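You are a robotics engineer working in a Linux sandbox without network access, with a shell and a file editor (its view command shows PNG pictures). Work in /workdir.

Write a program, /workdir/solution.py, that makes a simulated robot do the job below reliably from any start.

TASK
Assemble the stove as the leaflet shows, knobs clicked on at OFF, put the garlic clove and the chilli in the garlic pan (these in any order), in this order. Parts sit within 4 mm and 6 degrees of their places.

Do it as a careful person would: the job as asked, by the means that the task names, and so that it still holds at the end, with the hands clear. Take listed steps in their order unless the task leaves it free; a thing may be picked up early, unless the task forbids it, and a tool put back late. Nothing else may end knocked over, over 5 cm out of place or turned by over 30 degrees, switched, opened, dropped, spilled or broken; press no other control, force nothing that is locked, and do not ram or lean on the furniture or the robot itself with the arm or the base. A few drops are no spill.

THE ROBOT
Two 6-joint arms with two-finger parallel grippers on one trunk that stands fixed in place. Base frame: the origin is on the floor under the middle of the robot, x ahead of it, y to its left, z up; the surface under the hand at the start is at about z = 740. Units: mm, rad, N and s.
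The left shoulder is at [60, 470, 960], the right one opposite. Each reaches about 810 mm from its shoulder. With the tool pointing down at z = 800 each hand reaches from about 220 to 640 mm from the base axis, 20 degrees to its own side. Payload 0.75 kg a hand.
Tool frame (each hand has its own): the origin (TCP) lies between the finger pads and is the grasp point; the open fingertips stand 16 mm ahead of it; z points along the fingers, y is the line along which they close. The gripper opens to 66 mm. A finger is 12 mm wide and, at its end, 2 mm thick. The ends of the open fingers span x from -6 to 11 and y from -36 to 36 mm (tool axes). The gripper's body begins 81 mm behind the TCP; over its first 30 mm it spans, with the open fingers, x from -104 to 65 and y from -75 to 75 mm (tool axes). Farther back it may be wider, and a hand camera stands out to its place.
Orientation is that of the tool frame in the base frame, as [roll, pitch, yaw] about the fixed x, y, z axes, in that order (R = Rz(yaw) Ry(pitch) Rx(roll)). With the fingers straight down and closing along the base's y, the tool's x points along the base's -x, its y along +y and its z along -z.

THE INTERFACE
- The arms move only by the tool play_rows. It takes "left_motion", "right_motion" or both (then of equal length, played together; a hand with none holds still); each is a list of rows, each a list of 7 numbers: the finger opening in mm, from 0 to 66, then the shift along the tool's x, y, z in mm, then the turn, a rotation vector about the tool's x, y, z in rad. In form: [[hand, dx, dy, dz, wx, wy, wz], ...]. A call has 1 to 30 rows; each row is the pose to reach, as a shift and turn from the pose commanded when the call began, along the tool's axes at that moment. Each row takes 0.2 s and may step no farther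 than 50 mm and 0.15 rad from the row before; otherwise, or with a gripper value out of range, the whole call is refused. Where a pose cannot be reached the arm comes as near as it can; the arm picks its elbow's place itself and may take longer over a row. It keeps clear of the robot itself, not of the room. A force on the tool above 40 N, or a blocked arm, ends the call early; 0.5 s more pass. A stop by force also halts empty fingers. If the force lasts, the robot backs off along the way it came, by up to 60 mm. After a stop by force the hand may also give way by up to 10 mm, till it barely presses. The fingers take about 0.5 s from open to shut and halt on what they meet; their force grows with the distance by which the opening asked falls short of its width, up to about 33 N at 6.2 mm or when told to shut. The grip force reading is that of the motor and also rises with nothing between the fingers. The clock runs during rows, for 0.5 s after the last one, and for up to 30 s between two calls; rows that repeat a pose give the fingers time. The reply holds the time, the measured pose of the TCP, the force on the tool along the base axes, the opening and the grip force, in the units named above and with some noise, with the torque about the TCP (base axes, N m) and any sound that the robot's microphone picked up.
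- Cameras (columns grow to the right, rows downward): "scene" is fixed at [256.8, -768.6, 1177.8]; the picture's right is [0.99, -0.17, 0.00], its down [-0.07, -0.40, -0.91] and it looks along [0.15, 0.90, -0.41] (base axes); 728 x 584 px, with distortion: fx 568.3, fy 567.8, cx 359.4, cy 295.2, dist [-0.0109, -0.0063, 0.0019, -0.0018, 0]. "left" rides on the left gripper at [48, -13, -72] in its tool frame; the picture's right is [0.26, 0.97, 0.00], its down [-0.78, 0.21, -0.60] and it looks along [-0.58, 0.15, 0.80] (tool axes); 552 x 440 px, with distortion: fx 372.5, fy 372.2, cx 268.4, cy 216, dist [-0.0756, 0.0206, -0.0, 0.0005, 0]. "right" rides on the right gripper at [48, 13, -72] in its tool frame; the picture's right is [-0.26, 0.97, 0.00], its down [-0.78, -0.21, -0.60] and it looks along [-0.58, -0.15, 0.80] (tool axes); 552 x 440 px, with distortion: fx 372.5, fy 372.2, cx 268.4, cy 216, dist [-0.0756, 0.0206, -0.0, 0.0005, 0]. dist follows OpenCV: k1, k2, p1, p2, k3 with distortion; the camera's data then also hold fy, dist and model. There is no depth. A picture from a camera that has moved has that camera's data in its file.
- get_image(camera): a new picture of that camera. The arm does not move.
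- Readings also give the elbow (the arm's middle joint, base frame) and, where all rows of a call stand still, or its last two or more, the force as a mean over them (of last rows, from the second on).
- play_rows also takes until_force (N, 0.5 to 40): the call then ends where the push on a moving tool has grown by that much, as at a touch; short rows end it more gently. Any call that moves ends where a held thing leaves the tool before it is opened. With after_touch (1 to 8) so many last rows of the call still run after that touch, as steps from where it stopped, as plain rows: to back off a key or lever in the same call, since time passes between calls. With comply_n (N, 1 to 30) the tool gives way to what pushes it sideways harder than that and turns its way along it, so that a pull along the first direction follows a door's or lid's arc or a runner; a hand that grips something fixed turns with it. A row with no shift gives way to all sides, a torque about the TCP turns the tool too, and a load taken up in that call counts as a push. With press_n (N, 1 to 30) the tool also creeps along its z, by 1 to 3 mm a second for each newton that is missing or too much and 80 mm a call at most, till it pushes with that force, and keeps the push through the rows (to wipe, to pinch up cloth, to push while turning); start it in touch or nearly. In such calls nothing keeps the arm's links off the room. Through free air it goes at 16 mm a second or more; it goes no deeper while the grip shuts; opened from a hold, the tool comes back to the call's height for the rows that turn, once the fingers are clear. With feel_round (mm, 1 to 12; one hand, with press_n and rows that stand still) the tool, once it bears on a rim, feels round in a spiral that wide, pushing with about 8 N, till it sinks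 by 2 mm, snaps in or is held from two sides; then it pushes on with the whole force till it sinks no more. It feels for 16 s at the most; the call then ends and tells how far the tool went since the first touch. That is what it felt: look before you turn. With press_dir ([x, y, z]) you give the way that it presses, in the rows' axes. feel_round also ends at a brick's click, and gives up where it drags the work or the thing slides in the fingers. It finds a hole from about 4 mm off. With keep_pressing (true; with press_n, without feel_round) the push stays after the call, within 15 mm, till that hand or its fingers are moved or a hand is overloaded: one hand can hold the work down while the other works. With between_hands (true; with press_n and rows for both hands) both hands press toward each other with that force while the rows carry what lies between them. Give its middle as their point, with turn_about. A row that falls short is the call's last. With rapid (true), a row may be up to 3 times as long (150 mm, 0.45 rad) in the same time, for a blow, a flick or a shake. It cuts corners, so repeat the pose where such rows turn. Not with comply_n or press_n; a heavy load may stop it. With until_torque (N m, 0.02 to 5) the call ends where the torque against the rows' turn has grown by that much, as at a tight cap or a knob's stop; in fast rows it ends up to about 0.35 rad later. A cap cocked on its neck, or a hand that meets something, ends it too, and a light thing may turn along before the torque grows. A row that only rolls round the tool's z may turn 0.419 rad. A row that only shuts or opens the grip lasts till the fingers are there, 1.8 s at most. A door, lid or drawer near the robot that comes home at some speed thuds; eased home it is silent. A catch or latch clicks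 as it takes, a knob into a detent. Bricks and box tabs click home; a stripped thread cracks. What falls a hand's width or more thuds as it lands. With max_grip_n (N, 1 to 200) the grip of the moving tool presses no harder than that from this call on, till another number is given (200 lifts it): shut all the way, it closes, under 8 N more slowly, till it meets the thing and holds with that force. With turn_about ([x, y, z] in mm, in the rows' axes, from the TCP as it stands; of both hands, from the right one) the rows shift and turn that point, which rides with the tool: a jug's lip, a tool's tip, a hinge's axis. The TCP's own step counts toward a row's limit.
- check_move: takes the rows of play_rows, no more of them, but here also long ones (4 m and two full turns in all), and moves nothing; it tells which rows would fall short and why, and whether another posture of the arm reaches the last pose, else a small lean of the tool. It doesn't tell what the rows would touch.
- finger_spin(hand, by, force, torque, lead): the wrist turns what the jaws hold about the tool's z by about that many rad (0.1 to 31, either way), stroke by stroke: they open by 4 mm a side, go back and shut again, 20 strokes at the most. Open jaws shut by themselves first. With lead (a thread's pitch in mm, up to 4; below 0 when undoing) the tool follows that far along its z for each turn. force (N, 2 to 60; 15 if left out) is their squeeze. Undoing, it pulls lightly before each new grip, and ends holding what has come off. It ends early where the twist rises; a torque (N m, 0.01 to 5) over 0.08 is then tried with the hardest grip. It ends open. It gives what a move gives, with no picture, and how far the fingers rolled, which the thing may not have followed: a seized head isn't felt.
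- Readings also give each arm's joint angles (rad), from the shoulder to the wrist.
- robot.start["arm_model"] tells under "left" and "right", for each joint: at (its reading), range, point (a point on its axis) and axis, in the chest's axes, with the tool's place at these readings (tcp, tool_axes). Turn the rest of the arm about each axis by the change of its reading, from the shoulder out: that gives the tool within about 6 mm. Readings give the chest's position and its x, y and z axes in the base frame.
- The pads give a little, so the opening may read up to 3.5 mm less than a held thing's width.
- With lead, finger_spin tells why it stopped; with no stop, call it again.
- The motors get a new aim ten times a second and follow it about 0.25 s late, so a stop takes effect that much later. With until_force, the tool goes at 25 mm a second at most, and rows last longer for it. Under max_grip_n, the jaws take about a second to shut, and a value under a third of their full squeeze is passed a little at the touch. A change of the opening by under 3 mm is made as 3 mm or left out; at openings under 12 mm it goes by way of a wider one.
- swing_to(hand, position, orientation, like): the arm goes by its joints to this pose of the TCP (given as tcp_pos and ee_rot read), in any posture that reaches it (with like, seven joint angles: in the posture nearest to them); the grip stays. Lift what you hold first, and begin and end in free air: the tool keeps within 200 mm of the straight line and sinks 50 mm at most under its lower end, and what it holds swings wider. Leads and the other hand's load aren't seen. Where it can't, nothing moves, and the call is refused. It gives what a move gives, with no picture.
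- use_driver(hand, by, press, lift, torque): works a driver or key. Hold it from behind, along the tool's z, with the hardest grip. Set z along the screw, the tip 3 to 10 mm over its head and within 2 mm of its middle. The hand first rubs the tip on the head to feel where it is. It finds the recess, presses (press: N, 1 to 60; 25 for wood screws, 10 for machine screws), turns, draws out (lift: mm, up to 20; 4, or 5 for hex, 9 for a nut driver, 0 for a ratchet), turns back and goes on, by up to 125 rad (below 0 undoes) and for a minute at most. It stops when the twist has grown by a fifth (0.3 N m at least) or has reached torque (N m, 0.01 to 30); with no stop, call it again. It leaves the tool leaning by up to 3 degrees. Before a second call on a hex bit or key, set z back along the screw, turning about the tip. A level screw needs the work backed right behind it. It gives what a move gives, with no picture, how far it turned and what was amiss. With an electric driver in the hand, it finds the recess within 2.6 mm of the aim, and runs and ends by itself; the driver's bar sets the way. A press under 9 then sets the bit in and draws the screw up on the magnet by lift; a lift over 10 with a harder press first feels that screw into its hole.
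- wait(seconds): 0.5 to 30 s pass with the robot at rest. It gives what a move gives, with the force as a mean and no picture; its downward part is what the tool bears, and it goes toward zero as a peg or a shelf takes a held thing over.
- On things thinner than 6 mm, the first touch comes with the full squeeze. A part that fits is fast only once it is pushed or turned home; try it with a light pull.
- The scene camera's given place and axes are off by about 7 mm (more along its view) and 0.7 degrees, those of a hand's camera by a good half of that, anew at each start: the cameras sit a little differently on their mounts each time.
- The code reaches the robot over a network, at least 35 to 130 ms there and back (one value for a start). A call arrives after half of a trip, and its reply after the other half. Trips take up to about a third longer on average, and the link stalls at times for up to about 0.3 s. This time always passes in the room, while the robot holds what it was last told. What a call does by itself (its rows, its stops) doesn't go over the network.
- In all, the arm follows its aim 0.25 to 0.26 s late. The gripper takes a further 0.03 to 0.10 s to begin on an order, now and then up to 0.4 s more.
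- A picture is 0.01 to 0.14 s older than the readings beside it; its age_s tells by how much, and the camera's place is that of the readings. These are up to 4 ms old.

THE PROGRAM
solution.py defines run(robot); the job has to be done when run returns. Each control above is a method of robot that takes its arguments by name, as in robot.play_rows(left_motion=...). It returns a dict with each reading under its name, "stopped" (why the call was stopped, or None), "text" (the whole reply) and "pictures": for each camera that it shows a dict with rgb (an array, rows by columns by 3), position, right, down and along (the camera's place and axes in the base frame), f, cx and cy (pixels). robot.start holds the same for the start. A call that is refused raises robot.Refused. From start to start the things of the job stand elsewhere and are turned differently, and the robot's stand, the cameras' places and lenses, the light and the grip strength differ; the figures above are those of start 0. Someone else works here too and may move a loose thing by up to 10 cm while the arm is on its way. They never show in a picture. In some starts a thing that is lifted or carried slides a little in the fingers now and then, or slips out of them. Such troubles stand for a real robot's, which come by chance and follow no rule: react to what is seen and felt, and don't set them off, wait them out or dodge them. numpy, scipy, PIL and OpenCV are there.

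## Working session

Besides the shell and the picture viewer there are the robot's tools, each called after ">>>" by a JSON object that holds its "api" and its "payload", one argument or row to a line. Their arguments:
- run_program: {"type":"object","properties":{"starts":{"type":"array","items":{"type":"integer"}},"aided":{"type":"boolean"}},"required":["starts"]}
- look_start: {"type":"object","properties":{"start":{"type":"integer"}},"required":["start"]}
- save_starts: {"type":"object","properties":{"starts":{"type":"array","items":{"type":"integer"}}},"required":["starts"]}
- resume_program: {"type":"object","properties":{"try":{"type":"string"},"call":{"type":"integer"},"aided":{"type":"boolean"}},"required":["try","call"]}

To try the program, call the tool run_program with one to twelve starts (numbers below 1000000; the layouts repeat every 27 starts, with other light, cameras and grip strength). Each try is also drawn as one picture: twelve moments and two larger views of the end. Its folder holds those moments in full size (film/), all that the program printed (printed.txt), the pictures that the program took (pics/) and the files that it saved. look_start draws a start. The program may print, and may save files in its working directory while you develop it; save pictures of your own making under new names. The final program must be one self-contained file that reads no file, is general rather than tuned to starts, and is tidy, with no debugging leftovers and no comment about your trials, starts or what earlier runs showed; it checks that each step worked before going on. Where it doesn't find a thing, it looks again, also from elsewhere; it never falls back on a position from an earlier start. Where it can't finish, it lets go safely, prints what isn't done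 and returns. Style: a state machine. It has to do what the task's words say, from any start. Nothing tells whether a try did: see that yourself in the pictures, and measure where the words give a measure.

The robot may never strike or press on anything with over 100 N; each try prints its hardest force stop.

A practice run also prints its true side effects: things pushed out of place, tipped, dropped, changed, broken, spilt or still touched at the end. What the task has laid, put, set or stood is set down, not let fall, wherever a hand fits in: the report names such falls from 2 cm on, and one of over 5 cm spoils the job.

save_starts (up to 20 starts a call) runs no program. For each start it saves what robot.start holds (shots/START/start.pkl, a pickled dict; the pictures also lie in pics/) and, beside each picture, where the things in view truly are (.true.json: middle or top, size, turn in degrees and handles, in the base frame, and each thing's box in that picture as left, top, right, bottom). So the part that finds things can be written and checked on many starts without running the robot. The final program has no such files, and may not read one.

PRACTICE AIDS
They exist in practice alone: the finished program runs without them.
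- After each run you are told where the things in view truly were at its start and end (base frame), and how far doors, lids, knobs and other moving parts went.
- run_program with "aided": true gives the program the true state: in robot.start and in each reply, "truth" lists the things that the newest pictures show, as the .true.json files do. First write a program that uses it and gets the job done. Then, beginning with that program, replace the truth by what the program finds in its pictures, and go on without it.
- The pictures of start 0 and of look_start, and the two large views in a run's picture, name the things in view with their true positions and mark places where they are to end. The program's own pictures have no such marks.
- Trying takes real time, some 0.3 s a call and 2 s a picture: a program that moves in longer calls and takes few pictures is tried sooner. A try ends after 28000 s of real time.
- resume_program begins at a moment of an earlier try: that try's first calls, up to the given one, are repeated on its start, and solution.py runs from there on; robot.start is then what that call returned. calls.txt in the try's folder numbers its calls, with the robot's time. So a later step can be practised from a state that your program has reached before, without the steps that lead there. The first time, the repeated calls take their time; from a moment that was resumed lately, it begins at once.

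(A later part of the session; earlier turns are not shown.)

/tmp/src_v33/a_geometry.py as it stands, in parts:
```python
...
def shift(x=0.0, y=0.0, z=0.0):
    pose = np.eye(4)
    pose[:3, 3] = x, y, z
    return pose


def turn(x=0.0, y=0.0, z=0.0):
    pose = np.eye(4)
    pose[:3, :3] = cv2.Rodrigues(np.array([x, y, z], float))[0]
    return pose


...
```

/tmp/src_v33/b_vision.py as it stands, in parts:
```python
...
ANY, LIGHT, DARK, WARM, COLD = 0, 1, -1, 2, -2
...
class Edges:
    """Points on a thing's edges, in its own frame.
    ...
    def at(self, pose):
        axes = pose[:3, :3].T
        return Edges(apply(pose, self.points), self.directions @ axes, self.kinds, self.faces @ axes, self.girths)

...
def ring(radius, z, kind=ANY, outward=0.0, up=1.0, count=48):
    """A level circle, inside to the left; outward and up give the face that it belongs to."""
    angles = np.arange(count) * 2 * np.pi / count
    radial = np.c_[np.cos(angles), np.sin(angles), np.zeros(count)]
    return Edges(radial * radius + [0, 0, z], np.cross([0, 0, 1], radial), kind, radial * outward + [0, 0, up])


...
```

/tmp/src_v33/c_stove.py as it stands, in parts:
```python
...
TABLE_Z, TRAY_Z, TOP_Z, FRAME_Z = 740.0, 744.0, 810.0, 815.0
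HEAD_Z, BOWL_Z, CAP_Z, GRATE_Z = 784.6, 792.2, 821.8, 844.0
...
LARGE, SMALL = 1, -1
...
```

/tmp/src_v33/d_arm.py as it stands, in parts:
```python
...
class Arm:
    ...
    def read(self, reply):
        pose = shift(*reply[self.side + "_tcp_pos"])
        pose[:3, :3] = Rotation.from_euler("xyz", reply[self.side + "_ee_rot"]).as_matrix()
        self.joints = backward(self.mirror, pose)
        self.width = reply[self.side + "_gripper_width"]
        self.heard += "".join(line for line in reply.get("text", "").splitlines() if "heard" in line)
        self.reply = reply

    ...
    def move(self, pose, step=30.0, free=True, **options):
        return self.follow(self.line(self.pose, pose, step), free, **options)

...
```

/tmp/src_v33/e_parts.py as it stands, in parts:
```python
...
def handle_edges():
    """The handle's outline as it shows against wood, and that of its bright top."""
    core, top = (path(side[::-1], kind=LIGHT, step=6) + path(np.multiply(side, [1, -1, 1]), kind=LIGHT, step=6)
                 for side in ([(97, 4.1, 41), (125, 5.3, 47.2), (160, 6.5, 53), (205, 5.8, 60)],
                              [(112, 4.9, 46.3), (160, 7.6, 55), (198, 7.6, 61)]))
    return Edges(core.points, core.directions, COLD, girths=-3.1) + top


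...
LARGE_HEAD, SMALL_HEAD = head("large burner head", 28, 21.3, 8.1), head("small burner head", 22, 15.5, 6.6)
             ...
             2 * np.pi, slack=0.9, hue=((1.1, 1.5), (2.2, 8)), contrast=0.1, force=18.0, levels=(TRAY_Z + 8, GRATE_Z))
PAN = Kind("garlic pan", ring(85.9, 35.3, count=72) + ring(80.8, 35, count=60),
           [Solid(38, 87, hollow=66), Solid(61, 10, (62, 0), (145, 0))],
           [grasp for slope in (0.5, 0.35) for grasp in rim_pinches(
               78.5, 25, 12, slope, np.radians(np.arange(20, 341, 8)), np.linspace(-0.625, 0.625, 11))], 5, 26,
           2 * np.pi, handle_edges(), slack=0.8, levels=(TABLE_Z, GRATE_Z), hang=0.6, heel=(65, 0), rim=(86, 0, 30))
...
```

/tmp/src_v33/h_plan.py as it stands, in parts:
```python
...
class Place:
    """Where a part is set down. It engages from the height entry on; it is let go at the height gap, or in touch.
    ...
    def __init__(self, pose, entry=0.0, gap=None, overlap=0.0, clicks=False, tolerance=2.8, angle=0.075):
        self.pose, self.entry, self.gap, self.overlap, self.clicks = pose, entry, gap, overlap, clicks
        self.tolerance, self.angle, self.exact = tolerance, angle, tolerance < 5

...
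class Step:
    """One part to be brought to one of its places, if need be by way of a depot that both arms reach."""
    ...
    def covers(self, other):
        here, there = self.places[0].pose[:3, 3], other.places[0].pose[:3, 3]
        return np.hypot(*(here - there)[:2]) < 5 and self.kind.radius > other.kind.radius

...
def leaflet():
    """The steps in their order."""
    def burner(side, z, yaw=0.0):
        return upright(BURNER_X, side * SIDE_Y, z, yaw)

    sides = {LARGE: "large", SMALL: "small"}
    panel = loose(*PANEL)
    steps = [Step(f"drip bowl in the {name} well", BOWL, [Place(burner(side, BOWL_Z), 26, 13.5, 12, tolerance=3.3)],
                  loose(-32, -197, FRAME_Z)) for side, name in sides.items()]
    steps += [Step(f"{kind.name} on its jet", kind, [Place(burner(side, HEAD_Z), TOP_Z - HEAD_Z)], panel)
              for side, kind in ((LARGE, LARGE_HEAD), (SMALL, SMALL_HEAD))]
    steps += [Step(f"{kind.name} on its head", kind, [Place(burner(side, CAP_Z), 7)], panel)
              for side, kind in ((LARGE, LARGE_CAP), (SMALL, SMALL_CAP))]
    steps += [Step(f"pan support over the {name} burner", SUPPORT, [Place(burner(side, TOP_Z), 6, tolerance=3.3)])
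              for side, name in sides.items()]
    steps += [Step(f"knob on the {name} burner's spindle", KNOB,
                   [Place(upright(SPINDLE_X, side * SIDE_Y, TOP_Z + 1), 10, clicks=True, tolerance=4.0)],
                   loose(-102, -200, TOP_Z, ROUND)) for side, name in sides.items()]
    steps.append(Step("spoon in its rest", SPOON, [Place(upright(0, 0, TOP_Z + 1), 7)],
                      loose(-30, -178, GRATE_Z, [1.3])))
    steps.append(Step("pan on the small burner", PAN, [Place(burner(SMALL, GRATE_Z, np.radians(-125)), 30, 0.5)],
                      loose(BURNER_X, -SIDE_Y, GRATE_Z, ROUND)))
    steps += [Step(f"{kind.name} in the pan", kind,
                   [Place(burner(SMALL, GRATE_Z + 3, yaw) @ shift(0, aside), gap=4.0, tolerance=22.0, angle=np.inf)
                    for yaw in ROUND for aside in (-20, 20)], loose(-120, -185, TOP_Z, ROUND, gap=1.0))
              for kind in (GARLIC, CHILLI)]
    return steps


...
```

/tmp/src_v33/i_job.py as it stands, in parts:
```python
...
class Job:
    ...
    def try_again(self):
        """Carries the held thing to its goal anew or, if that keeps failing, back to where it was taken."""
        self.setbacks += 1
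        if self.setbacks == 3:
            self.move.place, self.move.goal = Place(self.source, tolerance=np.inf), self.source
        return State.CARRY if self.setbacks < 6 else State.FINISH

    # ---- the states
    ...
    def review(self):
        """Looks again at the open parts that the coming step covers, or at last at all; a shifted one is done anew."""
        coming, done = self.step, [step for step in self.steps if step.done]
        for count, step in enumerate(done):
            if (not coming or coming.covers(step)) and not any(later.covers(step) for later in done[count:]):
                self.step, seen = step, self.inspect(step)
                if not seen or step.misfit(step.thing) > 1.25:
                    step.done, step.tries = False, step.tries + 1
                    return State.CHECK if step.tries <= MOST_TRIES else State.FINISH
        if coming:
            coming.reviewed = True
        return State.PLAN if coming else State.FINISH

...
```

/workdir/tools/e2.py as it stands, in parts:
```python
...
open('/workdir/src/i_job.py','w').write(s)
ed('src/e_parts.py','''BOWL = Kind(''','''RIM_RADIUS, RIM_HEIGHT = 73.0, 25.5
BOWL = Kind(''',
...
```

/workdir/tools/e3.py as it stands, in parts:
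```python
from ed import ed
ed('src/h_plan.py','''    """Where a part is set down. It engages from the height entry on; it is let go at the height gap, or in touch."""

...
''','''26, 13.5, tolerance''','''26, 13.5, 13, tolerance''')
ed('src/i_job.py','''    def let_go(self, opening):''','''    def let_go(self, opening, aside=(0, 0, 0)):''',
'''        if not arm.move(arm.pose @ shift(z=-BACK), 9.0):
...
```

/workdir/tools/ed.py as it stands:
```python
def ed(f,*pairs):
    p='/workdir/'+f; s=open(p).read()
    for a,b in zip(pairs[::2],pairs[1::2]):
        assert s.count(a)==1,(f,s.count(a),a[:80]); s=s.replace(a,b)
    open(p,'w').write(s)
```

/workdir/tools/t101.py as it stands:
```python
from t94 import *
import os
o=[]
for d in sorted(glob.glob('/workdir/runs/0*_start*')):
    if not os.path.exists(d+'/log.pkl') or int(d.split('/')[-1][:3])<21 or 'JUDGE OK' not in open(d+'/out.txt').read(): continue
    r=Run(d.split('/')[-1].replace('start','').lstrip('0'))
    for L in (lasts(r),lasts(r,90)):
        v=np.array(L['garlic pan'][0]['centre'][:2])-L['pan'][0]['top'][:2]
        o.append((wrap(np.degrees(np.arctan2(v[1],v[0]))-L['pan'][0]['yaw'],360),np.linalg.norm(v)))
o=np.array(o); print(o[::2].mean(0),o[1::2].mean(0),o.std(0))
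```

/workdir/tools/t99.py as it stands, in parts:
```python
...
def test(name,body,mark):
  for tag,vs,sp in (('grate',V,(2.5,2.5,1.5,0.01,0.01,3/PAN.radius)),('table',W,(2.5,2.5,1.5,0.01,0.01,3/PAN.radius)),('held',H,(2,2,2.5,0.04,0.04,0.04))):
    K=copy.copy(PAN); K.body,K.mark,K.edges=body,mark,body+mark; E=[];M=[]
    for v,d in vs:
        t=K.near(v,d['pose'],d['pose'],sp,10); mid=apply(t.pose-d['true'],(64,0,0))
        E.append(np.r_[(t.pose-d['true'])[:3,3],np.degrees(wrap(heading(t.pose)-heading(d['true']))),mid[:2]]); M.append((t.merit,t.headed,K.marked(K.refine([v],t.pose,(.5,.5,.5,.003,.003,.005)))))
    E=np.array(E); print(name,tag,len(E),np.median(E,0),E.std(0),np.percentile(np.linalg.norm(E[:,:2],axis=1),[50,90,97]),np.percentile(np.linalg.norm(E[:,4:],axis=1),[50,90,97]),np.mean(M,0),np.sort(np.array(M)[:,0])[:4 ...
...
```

```bash
cd /workdir/tools && cat t99.py && echo ------- && cat t100.py
```

```text
from t94 import *
from t97 import *
import os
V=[]
for d in D:
    v=mk(d)
    if v.pose[2,3]>1050: V.append((v,d))
W=[];H=[]
for dd in sorted(glob.glob('/workdir/runs/0*_start*')):
    if not os.path.exists(dd+'/log.pkl') or int(dd.split('/')[-1][:3])<26 or 'JUDGE OK' not in open(dd+'/out.txt').read(): continue
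    r=Run(dd.split('/')[-1].replace('start','').lstrip('0')); S=frame(lasts(r))
    for e in r.log:
        if e['t']=='mark' and e['kind']=='garlic pan' and (e['tag']=='track' and e['pose'][2,3]<800 or e['tag']=='load') and r.calls[e['n']]['name']=='get_image':
            T={t['name']:t for t in r.calls[e['n']]['o'].get('truth') or []}
            if 'pan' not in T: continue
            p=apply(inverse(S),T['pan']['top']); true=upright(p[0],p[1],p[2]-4,np.radians(T['pan']['yaw'])-heading(S))
            if np.linalg.norm((true-e['pose'])[:3,3])<15: (H if e['tag']=='load' else W).append((r.view(e['n']),dict(pose=e['pose'],true=true)))
def test(name,body,mark):
  for tag,vs,sp in (('grate',V,(2.5,2.5,1.5,0.01,0.01,3/PAN.radius)),('table',W,(2.5,2.5,1.5,0.01,0.01,3/PAN.radius)),('held',H,(2,2,2.5,0.04,0.04,0.04))):
    K=copy.copy(PAN); K.body,K.mark,K.edges=body,mark,body+mark; E=[];M=[]
    for v,d in vs:
        t=K.near(v,d['pose'],d['pose'],sp,10); mid=apply(t.pose-d['true'],(64,0,0))
        E.append(np.r_[(t.pose-d['true'])[:3,3],np.degrees(wrap(heading(t.pose)-heading(d['true']))),mid[:2]]); M.append((t.merit,t.headed,K.marked(K.refine([v],t.pose,(.5,.5,.5,.003,.003,.005)))))
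    E=np.array(E); print(name,tag,len(E),np.median(E,0),E.std(0),np.percentile(np.linalg.norm(E[:,:2],axis=1),[50,90,97]),np.percentile(np.linalg.norm(E[:,4:],axis=1),[50,90,97]),np.mean(M,0),np.sort(np.array(M)[:,0])[:4],flush=True)
test('mix',ring(86.3,33.9,count=72)+ring(81.3,33.4,[ANY,DARK]*30,count=60),handle_edges().at(shift(z=-2.5)))
-------
from t94 import *
import os,re
W=[]
for dd in sorted(glob.glob('/workdir/runs/0*_start*')):
    if not os.path.exists(dd+'/log.pkl') or int(dd.split('/')[-1][:3])<26 or 'JUDGE OK' not in open(dd+'/out.txt').read(): continue
    r=Run(dd.split('/')[-1].replace('start','').lstrip('0')); S=frame(lasts(r))
    first=int(re.search(r'#(\d+) PLAN',open(dd+'/out.txt').read()).group(1))
    ns=[n for (n,s) in sorted(r.views) if s=='left' and first-24<n<=first and r.calls[n]['name']=='get_image']
    T=lasts(r,first)['pan'][0]; p=apply(inverse(S),T['top']); true=upright(p[0],p[1],740,np.radians(T['yaw'])-heading(S))
    for n in ns:
        v=r.view(n)
        if v.shows(apply(true,circle(86,35))).mean()>0.5: W.append((dd[-12:],n,v,true))
print(len(W))
def test(name,body,mark):
    K=Kind("garlic pan",body,PAN.solids,[],5,26,2*np.pi,mark,slack=0.8); out=[]
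    for run,n,v,true in W:
        ts=[t for t in K.candidates(v,true[:3,3]+[20,20,0],60) if np.linalg.norm((t.pose-true)[:3,3])<12]
        if not ts: out.append((0,0,0,0)); continue
        t=ts[0]; ok=abs(wrap(heading(t.pose)-heading(true)))<0.1
        out.append((t.merit,t.headed and ok,t.headed and not ok,K.marked(K.refine([v],true,(2,2,1,.01,.01,.03)))))
    print(name,np.mean(out,0),np.array(out)[:,0].round(2),flush=True)
test('mix',ring(86.3,33.9,count=72)+ring(81.3,33.4,[ANY,DARK]*30,count=60),handle_edges().at(shift(z=-2.5)))
test('mix3',ring(86.3,33.9,count=72)+ring(81.3,33.4,[ANY,DARK,DARK]*20,count=60),handle_edges().at(shift(z=-2.5)))
```

```bash
cd /workdir/tools && export OMP_NUM_THREADS=1 && cp t99.py t101.py && python - <<'E'
s=open('t101.py').read()
s=s[:s.index("test('mix'")]
s+='''
B=ring(86.3,33.9,count=72)+ring(81.3,33.4,[ANY,DARK]*30,count=60)
test('mix',B,handle_edges().at(shift(z=-2.5)))
test('turn',B,handle_edges().at(turn(z=-0.012)@shift(z=-2.5)))
'''
open('t101.py','w').write(s)
E
timeout 560 python t101.py 2>&1 | tail -12
```

```text
mix grate 161 [-0.19 -0.2   0.48 -0.79 -0.83  0.27] [0.6  0.53 0.3  0.65 1.02 0.62] [0.56 1.17 1.46] [1.09 2.03 2.85] [0.95 0.96 0.83] [0.43 0.82 0.89 0.89]
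mix table 26 [ 0.45 -0.24  0.28 -0.64 -0.12 -0.23] [0.7  0.6  0.72 0.54 0.79 0.62] [0.9  1.54 1.78] [1.03 1.45 1.53] [0.92 1.   0.06] [0.74 0.85 0.87 0.88]
mix held 60 [-1.1   0.79  1.66 -1.03 -1.42  1.4 ] [3.23 1.94 3.49 1.93 4.64 2.72] [2.79 6.26 8.77] [ 3.51  9.47 13.37] [0.84 1.   0.01] [0.56 0.63 0.67 0.68]
turn grate 161 [-0.2  -0.23  0.53 -0.16 -0.31 -0.19] [0.57 0.55 0.31 0.58 0.91 0.72] [0.58 1.21 1.5 ] [0.74 1.64 2.17] [0.95 0.96 0.83] [0.43 0.84 0.89 0.91]
turn table 26 [ 0.45 -0.28  0.23 -0.64 -0.23 -0.23] [0.72 0.58 0.74 0.62 0.83 0.6 ] [0.9  1.64 1.78] [1.05 1.45 1.53] [0.92 1.   0.06] [0.74 0.87 0.88 0.89]
turn held 60 [-1.32  0.73  1.65 -1.03 -1.71  1.5 ] [3.3  1.98 3.51 1.91 4.67 2.75] [2.89 6.26 8.77] [ 3.73  9.47 13.37] [0.83 1.   0.02] [0.56 0.63 0.65 0.67]
```

```bash
cd /workdir/tools && export OMP_NUM_THREADS=1 && python - <<'E'
s=open('t101.py').read()
s=s[:s.index("test('mix'")]
s=s.replace("(('grate',V,(2.5,2.5,1.5,0.01,0.01,3/PAN.radius)),('table',W,(2.5,2.5,1.5,0.01,0.01,3/PAN.radius)),('held',H,(2,2,2.5,0.04,0.04,0.04)))","(('grate',V,(2.5,2.5,1.5,0.01,0.01,3/PAN.radius)),)")
s+='''
test('z-5',B,handle_edges().at(shift(z=-5)))
test('z0',B,handle_edges().at(shift(z=0)))
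test('turn15',B,handle_edges().at(turn(z=-0.015)@shift(z=-2.5)))
test('side',B,handle_edges().at(shift(y=-1.8,z=-2.5)))
'''
open('t102.py','w').write(s)
E
timeout 560 python t102.py 2>&1 | tail -12
```

```text
z-5 grate 161 [-0.2  -0.22  0.52 -0.45 -0.62 -0.01] [0.61 0.53 0.3  0.57 0.96 0.59] [0.57 1.21 1.5 ] [0.86 1.66 2.29] [0.94 0.96 0.8 ] [0.41 0.88 0.88 0.9 ]
z0 grate 161 [-0.13 -0.22  0.4  -1.14 -1.12  0.48] [0.6  0.52 0.3  0.71 1.06 0.65] [0.56 1.12 1.43] [1.42 2.5  2.97] [0.94 0.94 0.81] [0.4  0.83 0.9  0.9 ]
turn15 grate 161 [-0.22 -0.24  0.53 -0.01 -0.17 -0.29] [0.6  0.53 0.29 0.6  0.96 0.71] [0.58 1.24 1.51] [0.75 1.59 2.13] [0.95 0.96 0.83] [0.41 0.87 0.91 0.91]
side grate 161 [-0.21 -0.25  0.53 -0.22 -0.4  -0.19] [0.57 0.55 0.3  0.61 0.94 0.73] [0.58 1.22 1.5 ] [0.76 1.66 2.27] [0.94 0.96 0.73] [0.41 0.86 0.88 0.89]
```

```bash
cd /workdir/tools && python - <<'E'
from ed import ed
ed('src/e_parts.py',
 'ring(85.9, 35.3, count=72) + ring(80.8, 35, count=60)', 'ring(86.3, 33.9, count=72) + ring(81.3, 33.4, [ANY, DARK] * 30, count=60)',
 '[(97, 4.1, 41), (125, 5.3, 47.2), (160, 6.5, 53), (205, 5.8, 60)]', '[(97, 4.1, 38.5), (125, 5.3, 44.7), (160, 6.5, 50.5), (205, 5.8, 57.5)]',
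 '[(112, 4.9, 46.3), (160, 7.6, 55), (198, 7.6, 61)]', '[(112, 4.9, 43.8), (160, 7.6, 52.5), (198, 7.6, 58.5)]',
 'return Edges(core.points, core.directions, COLD, girths=-3.1) + top', 'return (Edges(core.points, core.directions, COLD, girths=-3.1) + top).at(turn(z=-0.012))')
E
cd /workdir; grep -n "class Edges" -A45 src/b_vision.py | head -90; cat tools/t95.py
```

```text
10:class Edges:
11-    """Points on a thing's edges, in its own frame.
12-
13-    Each has a direction, a kind (the side to its left as seen from above is LIGHT, DARK, WARM, COLD or
14-    ANY) and the normal of a face that has to be turned to the camera for it to show. A point with a girth lies on the
15-    axis of a round rod and shows that far to its left.
16-    """
17-
18-    def __init__(self, points, directions, kinds, faces=(0, 0, 1), girths=0.0):
19-        self.points = np.asarray(points, float)
20-        self.directions, self.faces = (np.broadcast_to(np.asarray(each, float), self.points.shape)
21-                                       for each in (directions, faces))
22-        self.kinds, self.girths = (np.broadcast_to(each, len(self.points)) for each in (kinds, girths))
23-
24-    def __add__(self, other):
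25-        return joined([self, other])
26-
27-    def __getitem__(self, chosen):
28-        return Edges(*(array[chosen] for array in self.arrays()))
29-
30-    def arrays(self):
31-        return self.points, self.directions, self.kinds, self.faces, self.girths
32-
33-    def at(self, pose):
34-        axes = pose[:3, :3].T
35-        return Edges(apply(pose, self.points), self.directions @ axes, self.kinds, self.faces @ axes, self.girths)
36-
37-    def seen_from(self, eye):
38-        left = unit(np.cross(self.directions, self.points - eye))
39-        return Edges(self.points + self.girths[:, None] * left, self.directions, self.kinds, self.faces)
40-
41-
42-class Figure(Edges):
43-    """The outline of a body of convex pieces, each given by its corners, from whichever side it is seen.
44-
45-    The body is of this kind; details are further edges on its faces.
46-    """
47-
48-    COUNT = 72
49-
50-    def __init__(self, pieces, kind, *details):
51-        self.pieces, self.kind, self.details = pieces, kind, details
52-        super().__init__(*self.seen_from(np.array([0, 0, 300.0])).arrays())
53-
54-    def seen_from(self, eye):
55-        axes = np.linalg.svd([eye])[2]
"""error of tracks of seated parts"""
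from t94 import *
res={}
for d in sorted(glob.glob('/workdir/runs/0*_start*')):
    if not os.path.exists(d+'/log.pkl') or int(d.split('/')[-1][:3])<int(sys.argv[1]) or 'JUDGE OK' not in open(d+'/out.txt').read(): continue
    r=Run(d.split('/')[-1].replace('start','').lstrip('0')); S=frame(lasts(r)); line={}
    for e in r.log:
        if e['t']=='mark' and e['tag']=='track' and e['pose'][2,3]>780 and e['pose'][1,3]>-160 and e['kind'] not in('garlic clove','chilli'):
            name='pan' if e['kind']=='garlic pan' else e['kind']
            ts=[apply(inverse(S),t.get('centre',t.get('top'))) for t in r.calls[e['n']]['o'].get('truth') or [] if t['name']==name]
            if not ts: continue
            err=min(((e['pose'][:2,3]-t[:2]) for t in ts),key=np.linalg.norm)
            if np.linalg.norm(err)<10:
                k=name+('L' if e['pose'][1,3]>50 else ''); res.setdefault(k,[]).append(err); line.setdefault(k,[]).append(np.linalg.norm(err))
    print(d[-12:],' '.join('%s %.1f'%(''.join(w[0] for w in k.split())+k[-1:],max(v)) for k,v in sorted(line.items())))
for k,v in sorted(res.items()): v=np.array(v); print(k,len(v),v.mean(0),v.std(0),np.percentile(np.linalg.norm(v,axis=1),[50,90,100]))
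```

```bash
cd /workdir/tools && python - <<'E'
from ed import ed
ed('src/h_plan.py',
 'tolerance, angle, tolerance < 5', 'tolerance, angle, tolerance < 10',
 '''    steps += [Step(f"{kind.name} on its jet", kind, [Place(burner(side, HEAD_Z), TOP_Z - HEAD_Z)], panel)
              for side, kind in ((LARGE, LARGE_HEAD), (SMALL, SMALL_HEAD))]''',
 '''    steps += [Step(f"{kind.name} on its jet", kind, [Place(burner(side, HEAD_Z), TOP_Z - HEAD_Z, tolerance=6.0)], panel)
              for side, kind in ((LARGE, LARGE_HEAD), (SMALL, SMALL_HEAD))]''',
 '[Place(burner(side, CAP_Z), 7)]', '[Place(burner(side, CAP_Z), 7, tolerance=4.0)]')
ed('src/i_job.py',
 '''            self.move.place, self.move.goal = Place(self.source, tolerance=np.inf), self.source
''', '''            self.move.place, self.move.goal = Place(self.source, tolerance=np.inf), self.source
            self.step.reviewed = False
''',
 '''        """Looks again at the open parts that the coming step covers, or at last at all; a shifted one is done anew."""
        coming, done = self.step, [step for step in self.steps if step.done]
        for count, step in enumerate(done):
            if (not coming or coming.covers(step)) and not any(later.covers(step) for later in done[count:]):
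''', '''        """Looks again at the open parts that the coming step covers, or at all of them if it has failed or none comes.

        A part that has shifted is done anew.
        """
        coming, done = self.step, [step for step in self.steps if step.done]
        for count, step in enumerate(done):
            due = not coming or coming.tries or coming.covers(step)
            if due and not any(later.covers(step) for later in done[count:]):
''')
E
cd /workdir; awk 'length>120 {print FILENAME": "FNR}' src/*.py; ./build.sh trace; cat dev/log.py | head -120; cat dev/trace.py
```

```text
2089 solution.py


# ================= development harness
import pickle, time, traceback
np.set_printoptions(precision=1, suppress=True, linewidth=200)
LOG = []; OUT = open("out.txt", "w")
def note(*a): print(*a, file=OUT, flush=True)
class Proxy:
    def __init__(s, robot): s.r = robot; s.start = robot.start; s.Refused = robot.Refused; s.n = 0; s.truth = robot.start.get("truth"); s.clock = 0
    def __getattr__(s, name):
        def call(**kw):
            s.n += 1
            o = getattr(s.r, name)(**kw); s.truth = o.get("truth") or s.truth; s.clock = o.get("clock", s.clock)
            LOG.append(dict(t="call", n=s.n, name=name, kw=kw, o={k: v for k, v in o.items() if k != "pictures"}))
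            for p in o.get("pictures", {}).values(): p["n"] = s.n
            if o.get("stopped") or "press_n" in kw or "sound" in o.get("text", "") or "out of reach" in o.get("text", ""):
                note("  #%d" % s.n, name, "STOP" if o.get("stopped") else "", [l[:230] for l in o["text"].split("\n") if "out of" in l or not l.startswith(("left", "right", "chest", "clock", "truth", "stops so"))])
            return o
        return call
_view = Arm.view
def _logged_view(self, picture, joints):
    v = _view(self, picture, joints); v.n = picture.get("n", 0)
    LOG.append(dict(t="view", n=v.n, side=self.side, pose=v.pose, mount=self.calibration.mount, width=self.width, joints=joints, foot=self.calibration.foot))
    return v
Arm.view = _logged_view
def dev(main, robot):
    global ROBOT
    ROBOT = Proxy(robot); t0 = time.process_time()
    try: main(ROBOT)
    except Exception: note(traceback.format_exc()); print("CRASH", traceback.format_exc()[-300:])
    finally: note("cpu", round(time.process_time() - t0)); pickle.dump(LOG, open("log.pkl", "wb"))
def P(T, ref=None):
    p = T[:3, 3] - (ref[:3, 3] if ref is not None else 0); t = np.degrees(T[:2, 2])
    return "(%.1f %.1f %.1f|%.1f %.1f %.0f)" % (*p, *t, np.degrees(wrap(heading(T) - (heading(ref) if ref is not None else 0))))
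STOVE_T = []
def true_of(thing):
    out = []
    for t in ROBOT.truth or []:
        if t["name"] == "table stove body" and not STOVE_T: STOVE_T.append(upright(*t["centre"][:2], 0, np.radians(t["yaw"] + 90)))
    for t in ROBOT.truth or []:
        if STOVE_T and t["name"] == ("pan" if thing.kind.name == PAN.name else thing.kind.name):
            p = apply(inverse(STOVE_T[0]), t.get("centre", t.get("top"))); out.append((np.linalg.norm(p - thing.middle()), "T(%.0f %.0f %.0f|%s %.0f)" % (*p, t.get("tilt", ""), t["yaw"] - np.degrees(heading(STOVE_T[0])))))
    return min(out)[1] if out else ""
def wrapm(name, after):
    f = getattr(Job, name)
    def g(self, *a, **k):
        n = ROBOT.n + 1
        try: r = f(self, *a, **k)
        except (Stopped, ROBOT.Refused) as e: note("#%d" % ROBOT.n, name, "EXC", repr(e)[:200]); raise
        except Exception: note(traceback.format_exc()); raise
        after(self, n, r, *a); return r
    setattr(Job, name, g)
def snap(self, tag, thing=None):
    LOG.append(dict(t="mark", n=ROBOT.n, tag=tag, kind=thing.kind.name if thing else None, guise=thing and [g is thing.kind for g in thing.kind.guises].index(True), pose=thing.pose.copy() if thing else None, held=self.held))
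SNAPS = {}
def _plan(self, n, r):
    m = self.move
    if r is State.APPROACH: note("#%d t=%.0f PLAN %s try %d %s cost %.1f tilt %.0f from %s to %s" % (ROBOT.n, ROBOT.clock, self.step.name, self.step.tries, m.arm.side, m.cost, np.degrees(lean(self.step.thing.pose @ m.grasp @ DOWN)), P(self.step.thing.pose), P(m.goal)), "TWIST %.1f" % m.twist if m.twist else "")
    else: note("#%d PLAN ->" % ROBOT.n, r, self.step and self.step.name)
wrapm("plan", _plan)
wrapm("survey", lambda s, n, r: note("SURVEY", [k.name for k in s.missing()], "; ".join("%s %.2f%s %s" % (t.kind.name, t.merit, "" if t.headed else "?", P(t.pose)) for t in s.scene.things)))
wrapm("calibrate", lambda s, n, r: [note("CAL", a.side, a.calibration.errors[:6] * 1e3, a.calibration.errors[18:21], P(inverse(a.calibration.foot))) for a in s.arms])
wrapm("calibrate", lambda s, n, r: LOG.append(dict(t="cal", **{a.side: (a.calibration.origin, a.calibration.errors) for a in s.arms})))
def _look(s, n, v, *a):
    [e for e in LOG if e["t"] == "view"][-1].update(pose=v.pose); s._d = "d%s" % (s.arm.pose[:3, 3] - s.arm.calibration.tool(s.arm.joints)[:3, 3]); true_of(Thing(BOWL, np.eye(4)))
wrapm("look", _look)
_near = Kind.near
def near(self, view, frame, pose, spread, *a):
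    r = _near(self, view, frame, pose, spread, *a); LOG.append(dict(t="near", n=view.n, kind=self.name, guise=[g is self for g in self.guises].index(True), frame=frame, pose=pose, spread=spread, out=r.pose, merit=r.merit)); SNAPS["m"] = r.merit; return r
Kind.near = near
def _track(s, n, r, view, thing, *a):
    note("   #%d track" % ROBOT.n, s._d, "%.2f%s %s was %s" % (r.merit, "" if r.headed else "?", P(r.pose), P(thing.pose, r.pose)) if r else "NONE %.2f " % SNAPS["m"] + P(thing.pose), true_of(thing)); snap(s, "track", r or thing)
wrapm("track", _track)
wrapm("sight_load", lambda s, n, r: (note("   #%d load" % ROBOT.n, s._d, "%.2f" % SNAPS["m"], "" if SNAPS["m"] > SURE else "UNSEEN", "slid", P(s.move.grasp @ s.held), "at", P(s.load().pose), true_of(s.step.thing), "w", s.arm.width), snap(s, "load", s.step.thing)))
wrapm("grasp", lambda s, n, r: note("   #%d grasp" % ROBOT.n, r.name, "w", s.arm.width, s.arm.reply[s.arm.side + "_grasp_force"], P(s.move.grasp @ s.held) if s.held is not None else "MISSED"))
wrapm("bring", lambda s, n, r, h, *a: note("     #%d bring %.0f:" % (ROBOT.n, h), P(s.arm.pose @ s.resting(), s.move.goal), s.arm.reply[s.arm.side + "_contact_force"]))
wrapm("push", lambda s, n, r, h, *a: note("     #%d push %.0f:" % (ROBOT.n, h), P(s.arm.pose @ s.resting(), s.move.goal), s.arm.reply[s.arm.side + "_contact_force"]))
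wrapm("check", lambda s, n, r: note("   CHECK", "done" if s.step.done else "FAILED " + r.name, "%.2f" % s.step.misfit(s.step.thing)))
for _n in ("seek", "recover", "review", "centre", "try_again"): wrapm(_n, lambda s, n, r, _n=_n: note("#%d" % n, _n.upper(), r.name, s.step and s.step.thing and P(s.step.thing.pose)))
def D(t): return "g%d %.2f%s mid(%.0f %.0f %.0f) lean %.0f" % ([g is t.kind for g in t.kind.guises].index(True), t.merit, "" if t.headed else "?", *t.middle(), np.degrees(lean(t.pose)))
wrapm("examine", lambda s, n, r, g: (note("  #%d EXAMINE" % n, D(g), "->", r and D(r), true_of(r or g)), snap(s, "examine", r or g)))
for _n in ("travel",): wrapm(_n, lambda *a: None)
_follow = Arm.follow
def follow(self, poses, free=True, **k):
    r = _follow(self, poses, free, **k); miss = self.pose[:3, 3] - poses[-1][:3, 3]
    force = self.calibration.foot[:3, :3] @ self.reply[self.side + "_contact_force"]
    LOG.append(dict(t="follow", n=ROBOT.n, free=free, ok=r, miss=miss, force=force))
    if not r: note("  #%d blocked" % ROBOT.n, miss, force)
    return r
Arm.follow = follow
def main(robot):
    job = Job(robot); tweak(job); job.run()
def tweak(job): pass
def run(robot): dev(main, robot)
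wrapm("relocate", lambda s, n, r: note("#%d RELOCATE" % n, r, P(inverse(s.arms[0].calibration.origin))))
wrapm("look", lambda s, n, r, *a: None)
GOALS = {"drip bowl": [(35, 130, 805), (35, -130, 805)], "large burner head": [(35, 130, 807)], "small burner head": [(35, -130, 807)], "large burner cap": [(35, 130, 827)], "small burner cap": [(35, -130, 827)],
         "pan support": [(35, 130, 827, 0, 90), (35, -130, 827, 0, 90)], "stove knob": [(-104, 130, 823, 0, 360), (-104, -130, 823, 0, 360)], "stirring spoon": [(0, 0, 816, 0, 360)], "pan": [(35, -130, 848, -35, 360)],
         "garlic clove": [(35, -130, 856)], "chilli": [(35, -130, 856)]}
def judge():
    ROBOT.get_image(camera="scene"); last = {}
    for e in LOG:
        if e["t"] == "call":
            now = {}
            for t in e["o"].get("truth") or []: now.setdefault(t["name"], []).append(t)
            for name, ts in now.items():
                c = lambda t: np.array(t.get("centre", t.get("top")))
                old = sorted(last.get(name, []), key=lambda o: -min(np.linalg.norm(c(o) - c(t)) for t in ts))
                last[name] = (ts + old)[:max(len(ts), len(GOALS.get(name, [0])))]
    if not last: return
    b = last["table stove body"][0]; S = upright(*b["centre"][:2], 0, np.radians(b["yaw"] + 90)); bad = []; worst = 0
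    for name, goals in GOALS.items():
        for g in goals:
            d, t = min(((apply(inverse(S), t.get("centre", t.get("top"))) - g[:3], t) for t in last.get(name, [])), key=lambda a: np.linalg.norm(a[0]), default=(np.ones(3) * 999, {}))
            yaw = wrap(t.get("yaw", 0) - b["yaw"] - g[3], g[4]) if len(g) > 3 else 0
            food = name in ("garlic clove", "chilli"); off = np.linalg.norm(d) if not food else max(np.hypot(*d[:2]) / 14, abs(d[2]) / 2); worst = max(worst, off * (not food))
            if off > 4 or not food and np.hypot(yaw, t.get("tilt") or 0) > 6: bad.append("%s %s yaw %.0f tilt %s" % (name, d.round(), yaw, t.get("tilt")))
    note("JUDGE", "BAD " + "; ".join(bad) if bad else "OK", "worst %.1f" % worst, "stove", apply(inverse(STOVE_T[0]), b["centre"])[:2], "t=%.0f" % ROBOT.clock)
def main(robot):
    job = Job(robot); tweak(job); job.run(); judge()
```

```bash
cd /workdir/tools && export OMP_NUM_THREADS=1 && cat t90.py && timeout 500 python t90.py 2>&1 | tail -40
```

```text
"""seated bowls that later moved"""
from rl import *
import os
tot=0
for d in sorted(glob.glob('/workdir/runs/0*_start*')):
    if not os.path.exists(d+'/log.pkl') or int(d.split('/')[-1][:3])<14: continue
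    try: r=Run(d.split('/')[-1].replace('start','').lstrip('0'))
    except Exception as e: continue
    seated={}; ev=[]
    for n in sorted(r.calls):
        T=r.calls[n]['o'].get('truth') or []
        b=[t for t in T if t['name']=='table stove body']
        for t in T:
            if t['name']!='drip bowl': continue
            p=apply(inverse(r.S),t['centre'])
            for s in (1,-1):
                dd=p-[35,130*s,805]
                if np.linalg.norm(dd[:2])<25 and abs(dd[2])<15:
                    ok=abs(dd[2])<1 and not t.get('tilt')
                    if ok: seated[s]=seated.get(s,0)+1
                    elif seated.get(s,0)>25 and (dd[2]>2): ev.append((n,s,dd.round(0).tolist(),t.get('tilt'))); seated[s]=0
    tot+=len(seated)>0
    if ev: print(d[-14:],ev)
print(tot)
ns/017_start18 [(320, -1, [-2.0, 1.0, 6.0], 5)]
ns/018_start10 [(228, -1, [-6.0, -5.0, 4.0], 2), (272, -1, [2.0, -16.0, 8.0], 12)]
uns/018_start2 [(278, -1, [-7.0, -9.0, 6.0], 6)]
uns/018_start6 [(272, -1, [1.0, -10.0, 5.0], 5)]
s/029_start114 [(254, -1, [-4.0, 9.0, 6.0], 6), (254, 1, [-9.0, 4.0, 6.0], 6)]
s/033_start124 [(237, -1, [-2.0, -15.0, 8.0], 12), (561, 1, [1.0, -1.0, 9.0], 7)]
72
```

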